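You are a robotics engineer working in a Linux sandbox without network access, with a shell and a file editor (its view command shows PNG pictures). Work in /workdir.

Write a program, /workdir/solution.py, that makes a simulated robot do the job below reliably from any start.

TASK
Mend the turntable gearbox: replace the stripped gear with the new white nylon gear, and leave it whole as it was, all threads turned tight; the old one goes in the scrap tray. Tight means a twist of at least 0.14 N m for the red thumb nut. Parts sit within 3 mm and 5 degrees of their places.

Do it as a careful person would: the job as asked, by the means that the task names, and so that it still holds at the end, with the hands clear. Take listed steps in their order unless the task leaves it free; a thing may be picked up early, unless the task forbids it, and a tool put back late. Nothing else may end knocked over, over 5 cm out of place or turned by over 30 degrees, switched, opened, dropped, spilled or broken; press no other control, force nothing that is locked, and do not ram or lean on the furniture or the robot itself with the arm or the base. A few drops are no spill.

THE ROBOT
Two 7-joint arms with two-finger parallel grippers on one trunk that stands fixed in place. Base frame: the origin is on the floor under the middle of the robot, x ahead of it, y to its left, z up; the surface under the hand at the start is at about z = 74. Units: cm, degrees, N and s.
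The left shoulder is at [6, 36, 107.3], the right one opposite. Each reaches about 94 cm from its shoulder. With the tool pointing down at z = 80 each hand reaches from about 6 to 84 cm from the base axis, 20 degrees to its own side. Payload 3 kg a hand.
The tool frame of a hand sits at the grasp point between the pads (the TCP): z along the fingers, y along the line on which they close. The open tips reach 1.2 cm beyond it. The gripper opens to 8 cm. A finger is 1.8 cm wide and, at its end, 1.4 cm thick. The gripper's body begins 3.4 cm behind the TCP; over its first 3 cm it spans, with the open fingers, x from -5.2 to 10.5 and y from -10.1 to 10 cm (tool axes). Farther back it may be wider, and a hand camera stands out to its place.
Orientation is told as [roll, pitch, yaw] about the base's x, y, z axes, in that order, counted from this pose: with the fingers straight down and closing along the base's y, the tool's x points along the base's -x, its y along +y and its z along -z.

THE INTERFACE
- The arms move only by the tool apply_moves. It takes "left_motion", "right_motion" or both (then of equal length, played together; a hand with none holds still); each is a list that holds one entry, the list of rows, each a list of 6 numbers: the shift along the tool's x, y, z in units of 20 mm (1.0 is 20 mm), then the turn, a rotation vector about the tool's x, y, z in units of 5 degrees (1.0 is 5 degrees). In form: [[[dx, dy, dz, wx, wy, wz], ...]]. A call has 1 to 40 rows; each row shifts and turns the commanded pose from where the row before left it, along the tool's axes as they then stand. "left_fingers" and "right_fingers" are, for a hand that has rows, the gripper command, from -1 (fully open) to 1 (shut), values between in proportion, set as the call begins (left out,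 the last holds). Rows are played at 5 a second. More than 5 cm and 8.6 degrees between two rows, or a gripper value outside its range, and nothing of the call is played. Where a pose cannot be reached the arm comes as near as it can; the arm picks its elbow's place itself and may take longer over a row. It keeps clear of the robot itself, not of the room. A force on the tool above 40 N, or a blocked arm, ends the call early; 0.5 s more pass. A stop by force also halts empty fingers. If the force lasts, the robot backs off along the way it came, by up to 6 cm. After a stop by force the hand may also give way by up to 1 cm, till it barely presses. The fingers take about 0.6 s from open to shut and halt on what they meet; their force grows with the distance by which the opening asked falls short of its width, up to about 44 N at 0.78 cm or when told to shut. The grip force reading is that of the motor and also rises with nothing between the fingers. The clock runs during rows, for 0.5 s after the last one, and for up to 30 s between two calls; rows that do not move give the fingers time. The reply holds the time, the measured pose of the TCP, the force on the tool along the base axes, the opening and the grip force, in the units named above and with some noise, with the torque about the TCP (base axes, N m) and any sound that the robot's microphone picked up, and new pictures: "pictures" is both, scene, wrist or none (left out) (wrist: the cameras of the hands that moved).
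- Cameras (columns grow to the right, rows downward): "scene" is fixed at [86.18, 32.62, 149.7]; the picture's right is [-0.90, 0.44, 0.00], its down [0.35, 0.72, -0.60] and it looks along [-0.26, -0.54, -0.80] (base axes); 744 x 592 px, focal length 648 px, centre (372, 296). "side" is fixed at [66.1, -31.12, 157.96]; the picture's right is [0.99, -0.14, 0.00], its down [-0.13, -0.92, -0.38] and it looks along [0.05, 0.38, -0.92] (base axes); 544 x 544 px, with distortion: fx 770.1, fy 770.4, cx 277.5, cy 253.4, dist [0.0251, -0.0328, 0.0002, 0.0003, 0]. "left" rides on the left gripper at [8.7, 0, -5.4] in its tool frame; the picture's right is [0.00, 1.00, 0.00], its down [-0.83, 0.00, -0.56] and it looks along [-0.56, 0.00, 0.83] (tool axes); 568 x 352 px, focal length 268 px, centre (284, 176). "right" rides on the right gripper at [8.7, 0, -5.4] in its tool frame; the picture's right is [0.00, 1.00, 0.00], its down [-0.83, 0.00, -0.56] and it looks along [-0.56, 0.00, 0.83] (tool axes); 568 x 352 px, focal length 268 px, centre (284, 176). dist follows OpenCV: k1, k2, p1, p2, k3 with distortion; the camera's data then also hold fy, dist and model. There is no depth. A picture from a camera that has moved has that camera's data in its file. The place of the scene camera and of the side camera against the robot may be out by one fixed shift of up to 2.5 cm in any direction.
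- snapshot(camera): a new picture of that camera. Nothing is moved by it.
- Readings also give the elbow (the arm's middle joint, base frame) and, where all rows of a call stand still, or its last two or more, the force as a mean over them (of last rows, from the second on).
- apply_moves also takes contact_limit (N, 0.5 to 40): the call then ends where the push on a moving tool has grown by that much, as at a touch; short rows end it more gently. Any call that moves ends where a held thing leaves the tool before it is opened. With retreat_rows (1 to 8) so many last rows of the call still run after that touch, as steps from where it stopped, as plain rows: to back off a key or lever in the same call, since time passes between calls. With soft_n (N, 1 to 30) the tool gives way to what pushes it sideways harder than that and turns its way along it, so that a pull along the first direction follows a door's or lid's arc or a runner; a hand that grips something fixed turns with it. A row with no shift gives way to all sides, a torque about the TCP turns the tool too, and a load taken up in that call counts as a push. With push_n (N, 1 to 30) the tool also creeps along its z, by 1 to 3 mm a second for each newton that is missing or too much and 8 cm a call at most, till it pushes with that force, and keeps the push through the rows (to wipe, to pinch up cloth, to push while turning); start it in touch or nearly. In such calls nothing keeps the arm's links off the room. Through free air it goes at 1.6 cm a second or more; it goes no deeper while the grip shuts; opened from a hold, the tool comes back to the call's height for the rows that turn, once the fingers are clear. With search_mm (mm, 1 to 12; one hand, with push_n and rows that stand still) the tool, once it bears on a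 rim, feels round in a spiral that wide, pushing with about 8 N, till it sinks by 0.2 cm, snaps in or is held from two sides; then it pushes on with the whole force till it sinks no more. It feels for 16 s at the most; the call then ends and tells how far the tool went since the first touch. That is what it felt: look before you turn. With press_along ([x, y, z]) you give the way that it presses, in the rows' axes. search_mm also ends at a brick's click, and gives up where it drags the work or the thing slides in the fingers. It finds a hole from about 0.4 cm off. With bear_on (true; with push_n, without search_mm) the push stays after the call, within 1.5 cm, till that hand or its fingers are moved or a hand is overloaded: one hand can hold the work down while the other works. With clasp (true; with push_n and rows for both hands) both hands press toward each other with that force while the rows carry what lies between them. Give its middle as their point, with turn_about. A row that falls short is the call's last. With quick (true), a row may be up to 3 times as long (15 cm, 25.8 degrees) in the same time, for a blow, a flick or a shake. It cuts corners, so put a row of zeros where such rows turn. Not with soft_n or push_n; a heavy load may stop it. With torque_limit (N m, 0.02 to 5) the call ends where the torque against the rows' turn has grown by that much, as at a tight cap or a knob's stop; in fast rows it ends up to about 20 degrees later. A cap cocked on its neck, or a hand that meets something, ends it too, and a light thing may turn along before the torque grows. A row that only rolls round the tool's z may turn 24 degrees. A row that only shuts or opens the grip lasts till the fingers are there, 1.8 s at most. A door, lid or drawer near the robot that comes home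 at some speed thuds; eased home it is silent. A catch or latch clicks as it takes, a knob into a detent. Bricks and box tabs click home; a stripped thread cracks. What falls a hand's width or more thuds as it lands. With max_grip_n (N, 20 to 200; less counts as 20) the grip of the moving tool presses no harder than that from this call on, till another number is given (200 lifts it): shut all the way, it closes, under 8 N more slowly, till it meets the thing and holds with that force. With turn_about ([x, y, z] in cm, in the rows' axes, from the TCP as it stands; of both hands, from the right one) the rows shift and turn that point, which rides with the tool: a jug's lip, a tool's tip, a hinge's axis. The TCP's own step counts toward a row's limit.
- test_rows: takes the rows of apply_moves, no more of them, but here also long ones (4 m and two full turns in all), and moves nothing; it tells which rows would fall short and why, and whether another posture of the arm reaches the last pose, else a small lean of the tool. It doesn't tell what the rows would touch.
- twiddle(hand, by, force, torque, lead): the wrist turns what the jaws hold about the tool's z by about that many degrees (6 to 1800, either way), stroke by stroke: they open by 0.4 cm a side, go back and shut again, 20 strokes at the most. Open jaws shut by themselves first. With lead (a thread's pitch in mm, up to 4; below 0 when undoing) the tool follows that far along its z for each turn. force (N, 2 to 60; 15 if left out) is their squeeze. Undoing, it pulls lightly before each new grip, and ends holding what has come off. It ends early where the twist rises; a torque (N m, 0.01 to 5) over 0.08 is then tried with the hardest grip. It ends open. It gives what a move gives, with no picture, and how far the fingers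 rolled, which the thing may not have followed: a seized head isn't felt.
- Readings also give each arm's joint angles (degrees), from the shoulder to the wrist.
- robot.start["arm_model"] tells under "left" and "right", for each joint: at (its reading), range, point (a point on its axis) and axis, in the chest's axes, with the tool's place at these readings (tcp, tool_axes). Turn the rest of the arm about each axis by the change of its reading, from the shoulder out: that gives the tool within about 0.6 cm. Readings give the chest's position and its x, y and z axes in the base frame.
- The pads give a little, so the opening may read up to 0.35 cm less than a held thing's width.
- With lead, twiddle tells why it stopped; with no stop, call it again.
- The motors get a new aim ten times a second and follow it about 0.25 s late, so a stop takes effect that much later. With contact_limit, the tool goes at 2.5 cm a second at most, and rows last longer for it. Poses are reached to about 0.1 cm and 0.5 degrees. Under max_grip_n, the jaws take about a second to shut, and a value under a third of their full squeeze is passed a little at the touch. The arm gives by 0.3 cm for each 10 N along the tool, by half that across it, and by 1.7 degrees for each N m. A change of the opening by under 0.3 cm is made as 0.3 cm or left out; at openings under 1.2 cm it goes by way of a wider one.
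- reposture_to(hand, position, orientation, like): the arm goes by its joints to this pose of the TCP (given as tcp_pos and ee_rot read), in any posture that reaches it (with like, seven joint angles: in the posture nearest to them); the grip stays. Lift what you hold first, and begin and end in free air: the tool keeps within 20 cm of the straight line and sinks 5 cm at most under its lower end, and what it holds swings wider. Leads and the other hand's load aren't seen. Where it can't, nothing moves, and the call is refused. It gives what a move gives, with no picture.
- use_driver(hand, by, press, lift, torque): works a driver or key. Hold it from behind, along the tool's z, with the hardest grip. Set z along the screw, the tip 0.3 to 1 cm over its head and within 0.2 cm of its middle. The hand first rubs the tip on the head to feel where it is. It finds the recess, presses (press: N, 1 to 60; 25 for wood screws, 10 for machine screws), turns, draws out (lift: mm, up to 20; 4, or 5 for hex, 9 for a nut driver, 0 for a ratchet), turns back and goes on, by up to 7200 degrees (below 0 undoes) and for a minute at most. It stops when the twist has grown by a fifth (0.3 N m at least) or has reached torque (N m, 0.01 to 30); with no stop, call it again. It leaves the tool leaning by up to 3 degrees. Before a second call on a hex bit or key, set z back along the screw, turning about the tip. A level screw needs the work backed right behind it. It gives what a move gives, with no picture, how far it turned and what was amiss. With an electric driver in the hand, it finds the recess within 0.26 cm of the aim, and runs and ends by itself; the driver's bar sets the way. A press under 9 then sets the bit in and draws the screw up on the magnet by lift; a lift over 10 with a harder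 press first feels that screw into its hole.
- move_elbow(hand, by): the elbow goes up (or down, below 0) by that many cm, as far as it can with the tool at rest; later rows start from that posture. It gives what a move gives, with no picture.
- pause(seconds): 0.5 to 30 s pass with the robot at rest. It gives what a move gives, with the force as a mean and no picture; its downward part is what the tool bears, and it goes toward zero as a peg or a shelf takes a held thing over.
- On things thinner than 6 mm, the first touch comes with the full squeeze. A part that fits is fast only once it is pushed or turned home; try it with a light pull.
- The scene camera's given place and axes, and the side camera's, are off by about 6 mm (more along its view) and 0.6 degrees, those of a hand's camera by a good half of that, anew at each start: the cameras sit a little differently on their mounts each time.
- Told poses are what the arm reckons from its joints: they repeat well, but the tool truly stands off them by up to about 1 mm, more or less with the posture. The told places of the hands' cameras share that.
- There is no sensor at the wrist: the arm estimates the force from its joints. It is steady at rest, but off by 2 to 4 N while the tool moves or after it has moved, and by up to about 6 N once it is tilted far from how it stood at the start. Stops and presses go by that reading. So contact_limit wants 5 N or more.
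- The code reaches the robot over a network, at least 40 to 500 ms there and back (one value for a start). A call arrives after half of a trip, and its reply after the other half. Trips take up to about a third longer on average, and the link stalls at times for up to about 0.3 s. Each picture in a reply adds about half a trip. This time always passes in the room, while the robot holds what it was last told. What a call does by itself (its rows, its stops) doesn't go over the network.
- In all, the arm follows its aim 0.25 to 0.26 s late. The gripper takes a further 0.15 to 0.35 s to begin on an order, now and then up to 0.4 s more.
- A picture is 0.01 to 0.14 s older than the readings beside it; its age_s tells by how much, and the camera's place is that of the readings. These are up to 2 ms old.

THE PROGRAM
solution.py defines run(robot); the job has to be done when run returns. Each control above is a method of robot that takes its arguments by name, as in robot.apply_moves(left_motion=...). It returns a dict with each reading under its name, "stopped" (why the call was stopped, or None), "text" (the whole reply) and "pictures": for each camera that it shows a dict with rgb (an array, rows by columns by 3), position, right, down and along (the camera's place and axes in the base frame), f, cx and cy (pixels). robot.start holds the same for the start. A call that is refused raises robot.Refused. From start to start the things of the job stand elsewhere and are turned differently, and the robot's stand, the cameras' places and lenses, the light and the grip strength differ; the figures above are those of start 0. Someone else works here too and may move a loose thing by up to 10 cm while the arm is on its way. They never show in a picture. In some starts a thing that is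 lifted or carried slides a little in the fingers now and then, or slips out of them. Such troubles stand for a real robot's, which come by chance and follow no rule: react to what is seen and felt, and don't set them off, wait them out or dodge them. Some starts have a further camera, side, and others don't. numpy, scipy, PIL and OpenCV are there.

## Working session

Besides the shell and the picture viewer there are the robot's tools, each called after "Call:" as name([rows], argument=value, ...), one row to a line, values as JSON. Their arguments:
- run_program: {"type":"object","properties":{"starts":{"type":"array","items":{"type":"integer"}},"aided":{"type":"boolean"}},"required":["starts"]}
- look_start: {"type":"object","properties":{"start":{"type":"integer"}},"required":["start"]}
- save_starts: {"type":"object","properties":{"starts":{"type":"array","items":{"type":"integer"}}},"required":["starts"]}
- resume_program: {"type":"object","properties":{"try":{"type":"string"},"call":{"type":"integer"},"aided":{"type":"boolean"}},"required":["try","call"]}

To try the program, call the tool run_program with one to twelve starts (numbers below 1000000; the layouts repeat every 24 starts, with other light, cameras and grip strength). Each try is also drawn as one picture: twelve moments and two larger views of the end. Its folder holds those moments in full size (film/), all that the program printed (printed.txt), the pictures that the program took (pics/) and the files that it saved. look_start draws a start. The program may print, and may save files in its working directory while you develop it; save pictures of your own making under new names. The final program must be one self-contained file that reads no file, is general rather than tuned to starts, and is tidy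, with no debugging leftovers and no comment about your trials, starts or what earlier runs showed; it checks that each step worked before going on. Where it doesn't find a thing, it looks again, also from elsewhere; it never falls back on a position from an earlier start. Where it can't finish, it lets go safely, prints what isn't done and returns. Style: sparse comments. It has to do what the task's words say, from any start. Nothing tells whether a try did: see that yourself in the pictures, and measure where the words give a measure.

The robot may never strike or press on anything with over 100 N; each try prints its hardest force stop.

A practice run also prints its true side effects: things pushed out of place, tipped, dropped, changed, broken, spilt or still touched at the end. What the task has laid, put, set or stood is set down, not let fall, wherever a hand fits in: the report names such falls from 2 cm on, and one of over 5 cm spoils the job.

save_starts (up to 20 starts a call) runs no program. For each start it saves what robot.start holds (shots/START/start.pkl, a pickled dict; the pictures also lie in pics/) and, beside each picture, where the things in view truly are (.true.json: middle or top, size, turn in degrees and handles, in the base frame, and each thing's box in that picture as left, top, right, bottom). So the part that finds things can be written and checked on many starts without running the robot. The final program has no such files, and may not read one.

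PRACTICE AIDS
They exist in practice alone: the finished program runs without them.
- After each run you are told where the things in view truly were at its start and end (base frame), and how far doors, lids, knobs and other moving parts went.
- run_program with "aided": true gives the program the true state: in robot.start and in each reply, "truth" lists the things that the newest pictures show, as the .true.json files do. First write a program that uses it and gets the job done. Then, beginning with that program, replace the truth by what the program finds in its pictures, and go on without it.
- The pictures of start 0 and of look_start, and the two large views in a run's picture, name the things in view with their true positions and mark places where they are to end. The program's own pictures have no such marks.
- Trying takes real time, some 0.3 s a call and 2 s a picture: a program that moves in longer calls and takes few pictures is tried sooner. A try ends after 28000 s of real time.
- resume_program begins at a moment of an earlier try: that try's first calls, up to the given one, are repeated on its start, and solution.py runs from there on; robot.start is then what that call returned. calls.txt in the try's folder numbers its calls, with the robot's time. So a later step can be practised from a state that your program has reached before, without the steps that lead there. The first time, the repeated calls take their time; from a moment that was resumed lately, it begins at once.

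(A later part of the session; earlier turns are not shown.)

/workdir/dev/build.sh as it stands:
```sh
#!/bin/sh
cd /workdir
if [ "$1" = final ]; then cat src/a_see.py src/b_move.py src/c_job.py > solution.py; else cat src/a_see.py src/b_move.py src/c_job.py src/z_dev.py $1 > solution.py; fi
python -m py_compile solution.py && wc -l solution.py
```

Call:
run_program(starts=[90,91,92,93,94,95,96,97,98,99,100,101], aided=true)

```text
start 90: the program ran to its end; ended at 1443 s after 684 calls; force stops 0; side effects: none; picture: runs/048_start90/film.png
truly, at the start (base frame, cm): gearbox case middle [67.0, -4.8, 77.4], turned -5.0 degrees; brass gear middle [63.8, -6.3, 78.4], turned -5.0 degrees; white nylon gear middle [74.1, 14.4, 75.0], turned 2.0 degrees; black gear middle [70.5, -6.9, 78.4], turned -5.0 degrees; gearbox cover middle [66.8, -6.6, 79.8], turned -5.0 degrees; red thumb nut middle [59.7, -6.0, 80.9], turned -5.0 degrees; red thumb nut middle [74.0, -7.2, 80.9], turned -5.0 degrees; stripped gear middle [67.1, -6.6, 78.4], turned -5.0 degrees; scrap tray top [71.7, -20.4, 74.4], turned -95.0 degrees; blue t-shirt middle [74.5, 28.4, 76.6], its own corners (two of the hem, then the upper outer ends) [[65.7, 33.1, 74.2], [77.3, 21.3, 74.2], [79.2, 23.5, 75.6], [72.3, 35.8, 74.1]], the middle of its top edge [85.2, 22.0, 74.8], 20% lying open; scrap tray middle [71.7, -20.4, 75.4], turned -95.0 degrees; orange t-shirt middle [76.5, -36.5, 76.6], its own corners (two of the hem, then the upper outer ends) [[77.9, -26.6, 74.2], [70.8, -41.6, 74.2], [73.5, -42.6, 75.6], [82.7, -31.9, 74.1]], the middle of its top edge [74.1, -48.8, 74.8], 20% lying open; rack jaw middle [88.5, 7.5, 76.5], turned 165.0 degrees; folded teal t-shirt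 middle [73.4, 53.1, 77.1], turned -89.0 degrees
truly, at the end (base frame, cm): gearbox case middle [67.0, -4.8, 77.4], turned -5.0 degrees; brass gear middle [63.9, -6.3, 78.4], turned -5.0 degrees; white nylon gear middle [67.2, -6.6, 78.4], turned -64.0 degrees; black gear middle [70.5, -6.9, 78.4], turned -5.0 degrees; gearbox cover middle [66.9, -6.6, 79.8], turned -5.0 degrees; red thumb nut middle [59.7, -5.9, 80.9], turned 66.0 degrees; red thumb nut middle [74.0, -7.3, 80.9], turned 9.0 degrees; stripped gear middle [71.6, -20.3, 75.4], turned -75.0 degrees; scrap tray top [71.8, -20.4, 74.4], turned -95.0 degrees; blue t-shirt middle [74.5, 28.4, 76.6], its own corners (two of the hem, then the upper outer ends) [[65.7, 33.1, 74.2], [77.3, 21.3, 74.2], [79.2, 23.5, 75.6], [72.3, 35.8, 74.1]], the middle of its top edge [85.2, 22.0, 74.8], 20% lying open; orange t-shirt middle [76.5, -36.5, 76.6], its own corners (two of the hem, then the upper outer ends) [[77.9, -26.6, 74.2], [70.8, -41.6, 74.2], [73.5, -42.6, 75.6], [82.7, -31.9, 74.1]], the middle of its top edge [74.1, -48.8, 74.8], 20% lying open; scrap tray middle [71.8, -20.4, 75.4], turned -95.0 degrees
T#216 set_down: the second nut slipped out of the right hand

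start 91: the program ran to its end; ended at 1509 s after 732 calls; force stops 0; side effects: none; picture: runs/048_start91/film.png
truly, at the start (base frame, cm): gearbox case middle [69.9, -3.9, 77.4], turned 23.0 degrees; brass gear middle [67.8, -6.7, 78.4], turned 23.0 degrees; white nylon gear middle [72.6, 8.4, 75.0], turned -33.0 degrees; black gear middle [74.0, -4.1, 78.4], turned 23.0 degrees; gearbox cover middle [70.5, -5.6, 79.8], turned 23.0 degrees; red thumb nut middle [63.9, -8.3, 80.9], turned 23.0 degrees; red thumb nut middle [77.2, -2.8, 80.9], turned 23.0 degrees; stripped gear middle [70.8, -5.4, 78.4], turned 23.0 degrees; scrap tray top [68.3, -20.2, 74.4], turned -82.0 degrees; scrap tray middle [68.3, -20.2, 75.4], turned -82.0 degrees; orange t-shirt middle [76.5, -36.5, 76.6], its own corners (two of the hem, then the upper outer ends) [[77.9, -26.6, 74.2], [70.8, -41.6, 74.2], [73.5, -42.6, 75.6], [82.7, -31.9, 74.1]], the middle of its top edge [74.1, -48.8, 74.8], 20% lying open; blue t-shirt middle [74.5, 28.4, 76.6], its own corners (two of the hem, then the upper outer ends) [[65.7, 33.1, 74.2], [77.3, 21.3, 74.2], [79.2, 23.5, 75.6], [72.3, 35.8, 74.1]], the middle of its top edge [85.2, 22.0, 74.8], 20% lying open
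truly, at the end (base frame, cm): gearbox case middle [69.8, -3.9, 77.4], turned 23.0 degrees; brass gear middle [67.8, -6.7, 78.4], turned 23.0 degrees; white nylon gear middle [70.8, -5.5, 78.4], turned -107.0 degrees; black gear middle [73.9, -4.1, 78.4], turned 23.0 degrees; gearbox cover middle [70.5, -5.6, 79.8], turned 23.0 degrees; red thumb nut middle [63.9, -8.3, 80.9], turned -129.0 degrees; red thumb nut middle [77.2, -2.8, 80.9], turned 64.0 degrees; stripped gear middle [67.5, -20.6, 75.6], turned 50.0 degrees; scrap tray top [68.2, -20.3, 74.4], turned -82.0 degrees; scrap tray middle [68.2, -20.3, 75.4], turned -82.0 degrees; blue t-shirt middle [74.5, 28.4, 76.6], its own corners (two of the hem, then the upper outer ends) [[65.7, 33.1, 74.2], [77.3, 21.3, 74.2], [79.2, 23.5, 75.6], [72.3, 35.8, 74.1]], the middle of its top edge [85.2, 22.0, 74.8], 20% lying open; orange t-shirt middle [76.5, -36.5, 76.6], its own corners (two of the hem, then the upper outer ends) [[77.9, -26.6, 74.2], [70.8, -41.6, 74.2], [73.5, -42.6, 75.6], [82.7, -31.9, 74.1]], the middle of its top edge [74.1, -48.8, 74.8], 20% lying open; folded teal t-shirt middle [73.4, 53.1, 77.1], turned -89.0 degrees; folded teal t-shirt middle [73.7, 52.3, 75.0], turned -91.0 degrees
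T#262 set_down: the new gear slipped out of the left hand
T#352 set_down: the stripped gear slipped out of the right hand

start 92: the program ran to its end; ended at 1708 s after 869 calls; force stops 0; side effects: none; picture: runs/048_start92/film.png
truly, at the start (base frame, cm): gearbox case middle [75.2, -5.2, 77.4], turned -1.0 degrees; brass gear middle [72.2, -7.0, 78.4], turned -1.0 degrees; white nylon gear middle [76.3, 6.0, 75.0], turned 8.0 degrees; black gear middle [78.9, -7.1, 78.4], turned -1.0 degrees; gearbox cover middle [75.2, -7.0, 79.8], turned -1.0 degrees; red thumb nut middle [68.0, -6.9, 80.9], turned -1.0 degrees; red thumb nut middle [82.4, -7.2, 80.9], turned -1.0 degrees; stripped gear middle [75.5, -7.0, 78.4], turned -1.0 degrees; scrap tray top [83.3, -20.8, 74.4], turned -100.0 degrees; blue t-shirt middle [79.5, 23.4, 76.6], its own corners (two of the hem, then the upper outer ends) [[70.7, 28.1, 74.2], [82.3, 16.3, 74.2], [84.2, 18.5, 75.6], [77.3, 30.8, 74.1]], the middle of its top edge [90.2, 17.0, 74.8], 20% lying open; folded teal t-shirt middle [78.4, 48.1, 77.1], turned -89.0 degrees; folded teal t-shirt middle [78.7, 47.3, 75.0], turned -91.0 degrees
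truly, at the end (base frame, cm): gearbox case middle [75.3, -5.2, 77.4], turned -1.0 degrees; brass gear middle [72.2, -6.9, 78.4], turned -1.0 degrees; white nylon gear middle [75.5, -7.0, 78.4], turned -41.0 degrees; black gear middle [78.9, -7.2, 78.4], turned -1.0 degrees; gearbox cover middle [75.2, -7.0, 79.8], turned -1.0 degrees; red thumb nut middle [68.0, -6.9, 80.9], turned 109.0 degrees; red thumb nut middle [82.4, -7.2, 80.9], turned -30.0 degrees; stripped gear middle [82.7, -21.0, 75.4], turned -60.0 degrees; scrap tray top [83.4, -20.8, 74.4], turned -100.0 degrees; folded teal t-shirt middle [78.4, 48.1, 77.1], turned -89.0 degrees; blue t-shirt middle [79.5, 23.4, 76.6], its own corners (two of the hem, then the upper outer ends) [[70.7, 28.1, 74.2], [82.3, 16.3, 74.2], [84.2, 18.5, 75.6], [77.3, 30.8, 74.1]], the middle of its top edge [90.2, 17.0, 74.8], 20% lying open; orange t-shirt middle [81.5, -41.5, 76.6], its own corners (two of the hem, then the upper outer ends) [[82.9, -31.6, 74.2], [75.8, -46.6, 74.2], [78.5, -47.6, 75.6], [87.7, -36.9, 74.1]], the middle of its top edge [79.1, -53.8, 74.8], 20% lying open; folded teal t-shirt middle [78.7, 47.3, 75.0], turned -91.0 degrees; scrap tray middle [83.4, -20.8, 75.4], turned -100.0 degrees
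T#528 start_nut: the first nut slipped out of the right hand

start 93: the program ran to its end; ended at 1345 s after 743 calls; force stops 0; side effects: none; picture: runs/048_start93/film.png
truly, at the start (base frame, cm): gearbox case middle [66.1, 0.9, 77.4], turned 21.0 degrees; brass gear middle [63.9, -1.8, 78.4], turned 21.0 degrees; white nylon gear middle [73.5, 14.5, 75.0], turned -22.0 degrees; black gear middle [70.2, 0.5, 78.4], turned 21.0 degrees; gearbox cover middle [66.7, -0.8, 79.8], turned 21.0 degrees; red thumb nut middle [59.9, -3.3, 80.9], turned 21.0 degrees; red thumb nut middle [73.4, 1.7, 80.9], turned 21.0 degrees; stripped gear middle [67.0, -0.7, 78.4], turned 21.0 degrees; scrap tray top [68.2, -17.2, 74.4], turned -72.0 degrees; scrap tray middle [68.2, -17.2, 75.4], turned -72.0 degrees; blue t-shirt middle [74.5, 33.4, 76.6], its own corners (two of the hem, then the upper outer ends) [[65.7, 38.1, 74.2], [77.3, 26.3, 74.2], [79.2, 28.5, 75.6], [72.3, 40.8, 74.1]], the middle of its top edge [85.2, 27.0, 74.8], 20% lying open; orange t-shirt middle [76.5, -31.5, 76.6], its own corners (two of the hem, then the upper outer ends) [[77.9, -21.6, 74.2], [70.8, -36.6, 74.2], [73.5, -37.6, 75.6], [82.7, -26.9, 74.1]], the middle of its top edge [74.1, -43.8, 74.8], 20% lying open; rack jaw middle [88.5, 12.5, 76.5], turned 165.0 degrees; folded teal t-shirt middle [73.4, 58.1, 77.1], turned -89.0 degrees; folded teal t-shirt middle [73.7, 57.3, 75.0], turned -91.0 degrees
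truly, at the end (base frame, cm): gearbox case middle [66.0, 0.9, 77.4], turned 20.0 degrees; brass gear middle [63.9, -1.8, 78.4], turned 20.0 degrees; white nylon gear middle [67.0, -0.7, 78.4], turned -50.0 degrees; black gear middle [70.1, 0.5, 78.4], turned 20.0 degrees; gearbox cover middle [66.7, -0.8, 79.8], turned 20.0 degrees; red thumb nut middle [59.9, -3.3, 80.9], turned 8.0 degrees; red thumb nut middle [73.4, 1.7, 80.9], turned 75.0 degrees; stripped gear middle [68.2, -17.2, 75.4], turned -60.0 degrees; scrap tray top [68.2, -17.2, 74.4], turned -72.0 degrees; blue t-shirt middle [74.5, 33.4, 76.6], its own corners (two of the hem, then the upper outer ends) [[65.7, 38.1, 74.2], [77.3, 26.3, 74.2], [79.2, 28.5, 75.6], [72.3, 40.8, 74.1]], the middle of its top edge [85.2, 27.0, 74.8], 20% lying open; scrap tray middle [68.2, -17.2, 75.4], turned -72.0 degrees; orange t-shirt middle [76.5, -31.5, 76.6], its own corners (two of the hem, then the upper outer ends) [[77.9, -21.6, 74.2], [70.8, -36.6, 74.2], [73.5, -37.6, 75.6], [82.7, -26.9, 74.1]], the middle of its top edge [74.1, -43.8, 74.8], 20% lying open; folded teal t-shirt middle [73.4, 58.1, 77.1], turned -89.0 degrees; folded teal t-shirt middle [73.7, 57.3, 75.0], turned -91.0 degrees
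T#303 take_cover_off: the cover slipped out of the left hand
T#634 pick: the second nut has been moved

start 94: the program ran to its end; ended at 1353 s after 741 calls; force stops 0; side effects: none; picture: runs/048_start94/film.png
truly, at the start (base frame, cm): gearbox case middle [68.4, -9.1, 77.4], turned 5.0 degrees; brass gear middle [65.6, -11.1, 78.4], turned 5.0 degrees; white nylon gear middle [74.3, 6.4, 75.0], turned -11.0 degrees; black gear middle [72.2, -10.6, 78.4], turned 5.0 degrees; gearbox cover middle [68.5, -10.9, 79.8], turned 5.0 degrees; red thumb nut middle [61.4, -11.5, 80.9], turned 5.0 degrees; red thumb nut middle [75.7, -10.3, 80.9], turned 5.0 degrees; stripped gear middle [68.8, -10.9, 78.4], turned 5.0 degrees; scrap tray top [68.9, -28.2, 74.4], turned -97.0 degrees; scrap tray middle [68.9, -28.2, 75.4], turned -97.0 degrees; orange t-shirt middle [76.5, -41.5, 76.6], its own corners (two of the hem, then the upper outer ends) [[77.9, -31.6, 74.2], [70.8, -46.6, 74.2], [73.5, -47.6, 75.6], [82.7, -36.9, 74.1]], the middle of its top edge [74.1, -53.8, 74.8], 20% lying open; blue t-shirt middle [74.5, 23.4, 76.6], its own corners (two of the hem, then the upper outer ends) [[65.7, 28.1, 74.2], [77.3, 16.3, 74.2], [79.2, 18.5, 75.6], [72.3, 30.8, 74.1]], the middle of its top edge [85.2, 17.0, 74.8], 20% lying open
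truly, at the end (base frame, cm): gearbox case middle [68.3, -9.1, 77.4], turned 4.0 degrees; brass gear middle [65.5, -11.1, 78.4], turned 5.0 degrees; white nylon gear middle [68.8, -10.9, 78.4], turned -56.0 degrees; black gear middle [72.1, -10.6, 78.4], turned 5.0 degrees; gearbox cover middle [68.4, -11.0, 79.8], turned 4.0 degrees; red thumb nut middle [61.3, -11.5, 80.9], turned 56.0 degrees; red thumb nut middle [75.6, -10.4, 80.9], turned -56.0 degrees; stripped gear middle [68.7, -28.3, 75.4], turned -59.0 degrees; scrap tray top [68.9, -28.2, 74.4], turned -97.0 degrees; scrap tray middle [68.9, -28.2, 75.4], turned -97.0 degrees; folded teal t-shirt middle [73.4, 48.1, 77.1], turned -89.0 degrees; blue t-shirt middle [74.5, 23.4, 76.6], its own corners (two of the hem, then the upper outer ends) [[65.7, 28.1, 74.2], [77.3, 16.3, 74.2], [79.2, 18.5, 75.6], [72.3, 30.8, 74.1]], the middle of its top edge [85.2, 17.0, 74.8], 20% lying open; orange t-shirt middle [76.5, -41.5, 76.6], its own corners (two of the hem, then the upper outer ends) [[77.9, -31.6, 74.2], [70.8, -46.6, 74.2], [73.5, -47.6, 75.6], [82.7, -36.9, 74.1]], the middle of its top edge [74.1, -53.8, 74.8], 20% lying open; folded teal t-shirt middle [73.7, 47.3, 75.0], turned -91.0 degrees
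T#138 set_down: the first nut slipped out of the right hand

start 95: the program ran to its end; ended at 1493 s after 691 calls; force stops 0; side effects: none; picture: runs/048_start95/film.png
truly, at the start (base frame, cm): gearbox case middle [65.4, 5.2, 77.4], turned 10.0 degrees; brass gear middle [62.7, 2.9, 78.4], turned 10.0 degrees; white nylon gear middle [75.1, 23.8, 75.0], turned -16.0 degrees; black gear middle [69.3, 4.1, 78.4], turned 10.0 degrees; gearbox cover middle [65.7, 3.4, 79.8], turned 10.0 degrees; red thumb nut middle [58.6, 2.1, 80.9], turned 10.0 degrees; red thumb nut middle [72.8, 4.8, 80.9], turned 10.0 degrees; stripped gear middle [66.0, 3.5, 78.4], turned 10.0 degrees; scrap tray top [68.1, -12.4, 74.4], turned -89.0 degrees; scrap tray middle [68.1, -12.4, 75.4], turned -89.0 degrees; orange t-shirt middle [76.5, -26.5, 76.6], its own corners (two of the hem, then the upper outer ends) [[77.9, -16.6, 74.2], [70.8, -31.6, 74.2], [73.5, -32.6, 75.6], [82.7, -21.9, 74.1]], the middle of its top edge [74.1, -38.8, 74.8], 20% lying open
truly, at the end (base frame, cm): gearbox case middle [65.2, 5.2, 77.4], turned 10.0 degrees; brass gear middle [62.6, 2.9, 78.4], turned 10.0 degrees; white nylon gear middle [65.8, 3.5, 78.4], turned -50.0 degrees; black gear middle [69.1, 4.1, 78.4], turned 10.0 degrees; gearbox cover middle [65.6, 3.4, 79.8], turned 10.0 degrees; red thumb nut middle [58.4, 2.2, 80.9], turned -106.0 degrees; red thumb nut middle [72.6, 4.7, 80.9], turned -8.0 degrees; stripped gear middle [68.2, -12.3, 75.4], turned -61.0 degrees; scrap tray top [68.1, -12.4, 74.4], turned -89.0 degrees; blue t-shirt middle [74.5, 38.4, 76.6], its own corners (two of the hem, then the upper outer ends) [[65.7, 43.1, 74.2],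 [77.3, 31.3, 74.2], [79.2, 33.5, 75.6], [72.3, 45.8, 74.1]], the middle of its top edge [85.2, 32.0, 74.8], 20% lying open; orange t-shirt middle [76.5, -26.5, 76.6], its own corners (two of the hem, then the upper outer ends) [[77.9, -16.6, 74.2], [70.8, -31.6, 74.2], [73.5, -32.6, 75.6], [82.7, -21.9, 74.1]], the middle of its top edge [74.1, -38.8, 74.8], 20% lying open; scrap tray middle [68.1, -12.4, 75.4], turned -89.0 degrees
T#138 set_down: the first nut slipped out of the left hand

start 96: the program ran to its end; ended at 1493 s after 786 calls; force stops 0; side effects: none; picture: runs/048_start96/film.png
truly, at the start (base frame, cm): gearbox case middle [79.3, -4.3, 77.4], turned 3.0 degrees; brass gear middle [76.4, -6.3, 78.4], turned 3.0 degrees; white nylon gear middle [76.8, 10.8, 75.0], turned -8.0 degrees; black gear middle [83.1, -5.9, 78.4], turned 3.0 degrees; gearbox cover middle [79.4, -6.1, 79.8], turned 3.0 degrees; red thumb nut middle [72.2, -6.5, 80.9], turned 3.0 degrees; red thumb nut middle [86.6, -5.8, 80.9], turned 3.0 degrees; stripped gear middle [79.7, -6.1, 78.4], turned 3.0 degrees; scrap tray top [79.2, -19.2, 74.4], turned -90.0 degrees; blue t-shirt middle [74.5, 28.4, 76.6], its own corners (two of the hem, then the upper outer ends) [[65.7, 33.1, 74.2], [77.3, 21.3, 74.2], [79.2, 23.5, 75.6], [72.3, 35.8, 74.1]], the middle of its top edge [85.2, 22.0, 74.8], 20% lying open; rack jaw middle [88.5, 7.5, 76.5], turned 165.0 degrees
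truly, at the end (base frame, cm): gearbox case middle [79.4, -4.4, 77.4], turned 3.0 degrees; brass gear middle [76.5, -6.3, 78.4], turned 4.0 degrees; white nylon gear middle [79.7, -6.2, 78.4], turned -46.0 degrees; black gear middle [83.1, -6.0, 78.4], turned 3.0 degrees; gearbox cover middle [79.4, -6.2, 79.8], turned 3.0 degrees; red thumb nut middle [72.3, -6.6, 80.9], turned -26.0 degrees; red thumb nut middle [86.6, -5.8, 80.9], turned 1.0 degrees; stripped gear middle [79.0, -19.2, 75.4], turned -75.0 degrees; scrap tray top [79.2, -19.2, 74.4], turned -90.0 degrees; blue t-shirt middle [74.5, 28.4, 76.6], its own corners (two of the hem, then the upper outer ends) [[65.7, 33.1, 74.2], [77.3, 21.3, 74.2], [79.2, 23.5, 75.6], [72.3, 35.8, 74.1]], the middle of its top edge [85.2, 22.0, 74.8], 20% lying open; orange t-shirt middle [76.5, -36.5, 76.6], its own corners (two of the hem, then the upper outer ends) [[77.9, -26.6, 74.2], [70.8, -41.6, 74.2], [73.5, -42.6, 75.6], [82.7, -31.9, 74.1]], the middle of its top edge [74.1, -48.8, 74.8], 20% lying open; folded teal t-shirt middle [73.4, 53.1, 77.1], turned -89.0 degrees; folded teal t-shirt middle [73.7, 52.3, 75.0], turned -91.0 degrees; scrap tray middle [79.2, -19.2, 75.4], turned -90.0 degrees
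T#342 take_cover_off: the cover slipped out of the left hand

start 97: the program ran to its end; ended at 1336 s after 681 calls; force stops 0; side effects: none; picture: runs/048_start97/film.png
truly, at the start (base frame, cm): gearbox case middle [66.6, -4.0, 77.4], turned -15.0 degrees; brass gear middle [63.2, -5.0, 78.4], turned -15.0 degrees; white nylon gear middle [78.6, 9.5, 75.0], turned 0.0 degrees; black gear middle [69.7, -6.7, 78.4], turned -15.0 degrees; gearbox cover middle [66.1, -5.8, 79.8], turned -15.0 degrees; red thumb nut middle [59.2, -3.9, 80.9], turned -15.0 degrees; red thumb nut middle [73.1, -7.6, 80.9], turned -15.0 degrees; stripped gear middle [66.4, -5.8, 78.4], turned -15.0 degrees; scrap tray top [71.9, -18.5, 74.4], turned -88.0 degrees; blue t-shirt middle [74.5, 28.4, 76.6], its own corners (two of the hem, then the upper outer ends) [[65.7, 33.1, 74.2], [77.3, 21.3, 74.2], [79.2, 23.5, 75.6], [72.3, 35.8, 74.1]], the middle of its top edge [85.2, 22.0, 74.8], 20% lying open; orange t-shirt middle [76.5, -36.5, 76.6], its own corners (two of the hem, then the upper outer ends) [[77.9, -26.6, 74.2], [70.8, -41.6, 74.2], [73.5, -42.6, 75.6], [82.7, -31.9, 74.1]], the middle of its top edge [74.1, -48.8, 74.8], 20% lying open; scrap tray middle [71.9, -18.5, 75.4], turned -88.0 degrees; rack jaw middle [88.5, 7.5, 76.5], turned 165.0 degrees
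truly, at the end (base frame, cm): gearbox case middle [66.5, -4.0, 77.4], turned -15.0 degrees; brass gear middle [63.2, -4.9, 78.4], turned -15.0 degrees; white nylon gear middle [66.3, -5.8, 78.4], turned -65.0 degrees; black gear middle [69.6, -6.7, 78.4], turned -15.0 degrees; gearbox cover middle [66.1, -5.7, 79.8], turned -15.0 degrees; red thumb nut middle [59.1, -3.9, 80.9], turned -28.0 degrees; red thumb nut middle [73.0, -7.6, 80.9], turned -30.0 degrees; stripped gear middle [71.4, -18.4, 75.4], turned -15.0 degrees; scrap tray top [71.9, -18.5, 74.4], turned -88.0 degrees; blue t-shirt middle [74.5, 28.4, 76.6], its own corners (two of the hem, then the upper outer ends) [[65.7, 33.1, 74.2], [77.3, 21.3, 74.2], [79.2, 23.5, 75.6], [72.3, 35.8, 74.1]], the middle of its top edge [85.2, 22.0, 74.8], 20% lying open; orange t-shirt middle [76.5, -36.5, 76.6], its own corners (two of the hem, then the upper outer ends) [[77.9, -26.6, 74.2], [70.8, -41.6, 74.2], [73.5, -42.6, 75.6], [82.7, -31.9, 74.1]], the middle of its top edge [74.1, -48.8, 74.8], 20% lying open; scrap tray middle [71.9, -18.5, 75.4], turned -88.0 degrees; folded teal t-shirt middle [73.4, 53.1, 77.1], turned -89.0 degrees; folded teal t-shirt middle [73.7, 52.3, 75.0], turned -91.0 degrees
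T#348 examine: the cover slipped out of the left hand

start 98: the program ran to its end; ended at 1582 s after 774 calls; force stops 0; side effects: none; picture: runs/048_start98/film.png
truly, at the start (base frame, cm): gearbox case middle [66.8, -0.7, 77.4], turned -14.0 degrees; brass gear middle [63.4, -1.7, 78.4], turned -14.0 degrees; white nylon gear middle [75.5, 11.2, 75.0], turned 19.0 degrees; black gear middle [70.0, -3.3, 78.4], turned -14.0 degrees; gearbox cover middle [66.4, -2.5, 79.8], turned -14.0 degrees; red thumb nut middle [59.4, -0.8, 80.9], turned -14.0 degrees; red thumb nut middle [73.4, -4.1, 80.9], turned -14.0 degrees; stripped gear middle [66.7, -2.5, 78.4], turned -14.0 degrees; scrap tray top [70.7, -14.8, 74.4], turned 15.0 degrees; blue t-shirt middle [74.5, 28.4, 76.6], its own corners (two of the hem, then the upper outer ends) [[65.7, 33.1, 74.2], [77.3, 21.3, 74.2], [79.2, 23.5, 75.6], [72.3, 35.8, 74.1]], the middle of its top edge [85.2, 22.0, 74.8], 20% lying open; folded teal t-shirt middle [73.4, 53.1, 77.1], turned -89.0 degrees; folded teal t-shirt middle [73.7, 52.3, 75.0], turned -91.0 degrees; rack jaw middle [88.5, 7.5, 76.5], turned 165.0 degrees; scrap tray middle [70.7, -14.8, 75.4], turned 15.0 degrees
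truly, at the end (base frame, cm): gearbox case middle [66.8, -0.6, 77.4], turned -13.0 degrees; brass gear middle [63.5, -1.7, 78.4], turned -13.0 degrees; white nylon gear middle [66.7, -2.4, 78.4], turned -23.0 degrees; black gear middle [70.0, -3.2, 78.4], turned -13.0 degrees; gearbox cover middle [66.4, -2.4, 79.8], turned -14.0 degrees; red thumb nut middle [59.4, -0.7, 80.9], turned 117.0 degrees; red thumb nut middle [73.4, -4.0, 80.9], turned -25.0 degrees; stripped gear middle [70.8, -14.7, 75.4], turned 45.0 degrees; scrap tray top [70.7, -14.8, 74.4], turned 15.0 degrees; folded teal t-shirt middle [73.4, 53.1, 77.1], turned -89.0 degrees; orange t-shirt middle [76.5, -36.5, 76.6], its own corners (two of the hem, then the upper outer ends) [[77.9, -26.6, 74.2], [70.8, -41.6, 74.2], [73.5, -42.6, 75.6], [82.7, -31.9, 74.1]], the middle of its top edge [74.1, -48.8, 74.8], 20% lying open; folded teal t-shirt middle [73.7, 52.3, 75.0], turned -91.0 degrees; blue t-shirt middle [74.5, 28.4, 76.6], its own corners (two of the hem, then the upper outer ends) [[65.7, 33.1, 74.2], [77.3, 21.3, 74.2], [79.2, 23.5, 75.6], [72.3, 35.8, 74.1]], the middle of its top edge [85.2, 22.0, 74.8], 20% lying open; scrap tray middle [70.7, -14.8, 75.4], turned 15.0 degrees
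T#298 take_cover_off: the cover slipped out of the left hand

start 99: the program ran to its end; ended at 1264 s after 655 calls; force stops 0; side effects: none; picture: runs/048_start99/film.png
truly, at the start (base frame, cm): gearbox case middle [62.1, 3.8, 77.4], turned 58.0 degrees; brass gear middle [62.1, 0.3, 78.4], turned 58.0 degrees; white nylon gear middle [77.9, 7.6, 75.0], turned 14.0 degrees; black gear middle [65.6, 6.0, 78.4], turned 58.0 degrees; gearbox cover middle [63.7, 2.8, 79.8], turned 58.0 degrees; red thumb nut middle [59.9, -3.3, 80.9], turned 58.0 degrees; red thumb nut middle [67.5, 9.0, 80.9], turned 58.0 degrees; stripped gear middle [63.8, 3.1, 78.4], turned 58.0 degrees; scrap tray top [71.8, -16.4, 74.4], turned -21.0 degrees; scrap tray middle [71.8, -16.4, 75.4], turned -21.0 degrees; orange t-shirt middle [76.5, -36.5, 76.6], its own corners (two of the hem, then the upper outer ends) [[77.9, -26.6, 74.2], [70.8, -41.6, 74.2], [73.5, -42.6, 75.6], [82.7, -31.9, 74.1]], the middle of its top edge [74.1, -48.8, 74.8], 20% lying open; blue t-shirt middle [74.5, 28.4, 76.6], its own corners (two of the hem, then the upper outer ends) [[65.7, 33.1, 74.2], [77.3, 21.3, 74.2], [79.2, 23.5, 75.6], [72.3, 35.8, 74.1]], the middle of its top edge [85.2, 22.0, 74.8], 20% lying open
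truly, at the end (base frame, cm): gearbox case middle [62.1, 3.8, 77.4], turned 58.0 degrees; brass gear middle [62.1, 0.3, 78.4], turned 59.0 degrees; white nylon gear middle [63.8, 3.1, 78.4], turned -51.0 degrees; black gear middle [65.6, 6.0, 78.4], turned 59.0 degrees; gearbox cover middle [63.7, 2.8, 79.8], turned 58.0 degrees; red thumb nut middle [59.9, -3.3, 80.9], turned 49.0 degrees; red thumb nut middle [67.4, 9.0, 80.9], turned 60.0 degrees; stripped gear middle [72.0, -16.3, 75.4], turned -30.0 degrees; scrap tray top [71.8, -16.4, 74.4], turned -21.0 degrees; blue t-shirt middle [74.5, 28.4, 76.6], its own corners (two of the hem, then the upper outer ends) [[65.7, 33.1, 74.2], [77.3, 21.3, 74.2], [79.2, 23.5, 75.6], [72.3, 35.8, 74.1]], the middle of its top edge [85.2, 22.0, 74.8], 20% lying open; orange t-shirt middle [76.5, -36.5, 76.6], its own corners (two of the hem, then the upper outer ends) [[77.9, -26.6, 74.2], [70.8, -41.6, 74.2], [73.5, -42.6, 75.6], [82.7, -31.9, 74.1]], the middle of its top edge [74.1, -48.8, 74.8], 20% lying open; scrap tray middle [71.8, -16.4, 75.4], turned -21.0 degrees
T#373 seat: the new gear slipped out of the right hand

start 100: the program ran to its end; ended at 1451 s after 789 calls; force stops 0; side effects: none; picture: runs/048_start100/film.png
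truly, at the start (base frame, cm): gearbox case middle [72.4, 6.7, 77.4], turned -32.0 degrees; brass gear middle [68.9, 6.7, 78.4], turned -32.0 degrees; white nylon gear middle [84.1, 21.1, 75.0], turned 13.0 degrees; black gear middle [74.6, 3.2, 78.4], turned -32.0 degrees; gearbox cover middle [71.5, 5.2, 79.8], turned -32.0 degrees; red thumb nut middle [65.3, 8.9, 80.9], turned -32.0 degrees; red thumb nut middle [77.6, 1.4, 80.9], turned -32.0 degrees; stripped gear middle [71.7, 5.0, 78.4], turned -32.0 degrees; scrap tray top [74.1, -12.0, 74.4], turned -106.0 degrees; scrap tray middle [74.1, -12.0, 75.4], turned -106.0 degrees; orange t-shirt middle [81.5, -26.5, 76.6], its own corners (two of the hem, then the upper outer ends) [[82.9, -16.6, 74.2], [75.8, -31.6, 74.2], [78.5, -32.6, 75.6], [87.7, -21.9, 74.1]], the middle of its top edge [79.1, -38.8, 74.8], 20% lying open; blue t-shirt middle [79.5, 38.4, 76.6], its own corners (two of the hem, then the upper outer ends) [[70.7, 43.1, 74.2], [82.3, 31.3, 74.2], [84.2, 33.5, 75.6], [77.3, 45.8, 74.1]], the middle of its top edge [90.2, 32.0, 74.8], 20% lying open; rack jaw middle [93.5, 17.5, 76.5], turned 165.0 degrees
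truly, at the end (base frame, cm): gearbox case middle [72.4, 6.8, 77.4], turned -31.0 degrees; brass gear middle [68.9, 6.8, 78.4], turned -31.0 degrees; white nylon gear middle [71.7, 5.1, 78.4], turned -82.0 degrees; black gear middle [74.6, 3.3, 78.4], turned -31.0 degrees; gearbox cover middle [71.5, 5.2, 79.8], turned -32.0 degrees; red thumb nut middle [65.3, 9.0, 80.9], turned -103.0 degrees; red thumb nut middle [77.6, 1.5, 80.9], turned 151.0 degrees; stripped gear middle [73.9, -12.1, 75.4], turned -75.0 degrees; scrap tray top [74.1, -12.0, 74.4], turned -106.0 degrees; blue t-shirt middle [79.5, 38.4, 76.6], its own corners (two of the hem, then the upper outer ends) [[70.7, 43.1, 74.2], [82.3, 31.3, 74.2], [84.2, 33.5, 75.6], [77.3, 45.8, 74.1]], the middle of its top edge [90.2, 32.0, 74.8], 20% lying open; orange t-shirt middle [81.5, -26.5, 76.6], its own corners (two of the hem, then the upper outer ends) [[82.9, -16.6, 74.2], [75.8, -31.6, 74.2], [78.5, -32.6, 75.6], [87.7, -21.9, 74.1]], the middle of its top edge [79.1, -38.8, 74.8], 20% lying open; scrap tray middle [74.1, -12.0, 75.4], turned -106.0 degrees
T#188 set_down: the first nut slipped out of the left hand
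T#219 pick: the left hand met something on its way down

start 101: the program ran to its end; ended at 1337 s after 713 calls; force stops 0; side effects: none; picture: runs/048_start101/film.png
truly, at the start (base frame, cm): gearbox case middle [66.8, -9.7, 77.4], turned -17.0 degrees; brass gear middle [63.4, -10.6, 78.4], turned -17.0 degrees; white nylon gear middle [77.2, 7.3, 75.0], turned -25.0 degrees; black gear middle [69.9, -12.5, 78.4], turned -17.0 degrees; gearbox cover middle [66.3, -11.4, 79.8], turned -17.0 degrees; red thumb nut middle [59.4, -9.4, 80.9], turned -17.0 degrees; red thumb nut middle [73.2, -13.5, 80.9], turned -17.0 degrees; stripped gear middle [66.6, -11.5, 78.4], turned -17.0 degrees; scrap tray top [73.8, -24.7, 74.4], turned -93.0 degrees; orange t-shirt middle [76.5, -41.5, 76.6], its own corners (two of the hem, then the upper outer ends) [[77.9, -31.6, 74.2], [70.8, -46.6, 74.2], [73.5, -47.6, 75.6], [82.7, -36.9, 74.1]], the middle of its top edge [74.1, -53.8, 74.8], 20% lying open; scrap tray middle [73.8, -24.7, 75.4], turned -93.0 degrees; blue t-shirt middle [74.5, 23.4, 76.6], its own corners (two of the hem, then the upper outer ends) [[65.7, 28.1, 74.2], [77.3, 16.3, 74.2], [79.2, 18.5, 75.6], [72.3, 30.8, 74.1]], the middle of its top edge [85.2, 17.0, 74.8], 20% lying open; rack jaw middle [88.5, 2.5, 76.5], turned 165.0 degrees
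truly, at the end (base frame, cm): gearbox case middle [66.7, -9.6, 77.4], turned -17.0 degrees; brass gear middle [63.4, -10.5, 78.4], turned -17.0 degrees; white nylon gear middle [66.5, -11.4, 78.4], turned -96.0 degrees; black gear middle [69.7, -12.4, 78.4], turned -17.0 degrees; gearbox cover middle [66.2, -11.3, 79.8], turned -17.0 degrees; red thumb nut middle [59.3, -9.3, 80.9], turned -42.0 degrees; red thumb nut middle [73.1, -13.4, 80.9], turned 170.0 degrees; stripped gear middle [73.7, -24.1, 75.4], turned -54.0 degrees; scrap tray top [73.8, -24.7, 74.4], turned -93.0 degrees; folded teal t-shirt middle [73.4, 48.1, 77.1], turned -89.0 degrees; blue t-shirt middle [74.5, 23.4, 76.6], its own corners (two of the hem, then the upper outer ends) [[65.7, 28.1, 74.2], [77.3, 16.3, 74.2], [79.2, 18.5, 75.6], [72.3, 30.8, 74.1]], the middle of its top edge [85.2, 17.0, 74.8], 20% lying open; scrap tray middle [73.8, -24.7, 75.4], turned -93.0 degrees; orange t-shirt middle [76.5, -41.5, 76.6], its own corners (two of the hem, then the upper outer ends) [[77.9, -31.6, 74.2], [70.8, -46.6, 74.2], [73.5, -47.6, 75.6], [82.7, -36.9, 74.1]], the middle of its top edge [74.1, -53.8, 74.8], 20% lying open; folded teal t-shirt middle [73.7, 47.3, 75.0], turned -91.0 degrees
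T#323 set_down: the stripped gear slipped out of the right hand
```

```bash
cd /workdir; dev/build.sh final; python dev/lint.py; rm -rf dev/src_v4; cp -r src dev/src_v4; awk 'length>135' solution.py | wc -l; md5sum solution.py
```

```text
1433 solution.py
undefined set()
no attr set()
unused set()
3
c12583189a65fba90723b23769e442e5  solution.py
```

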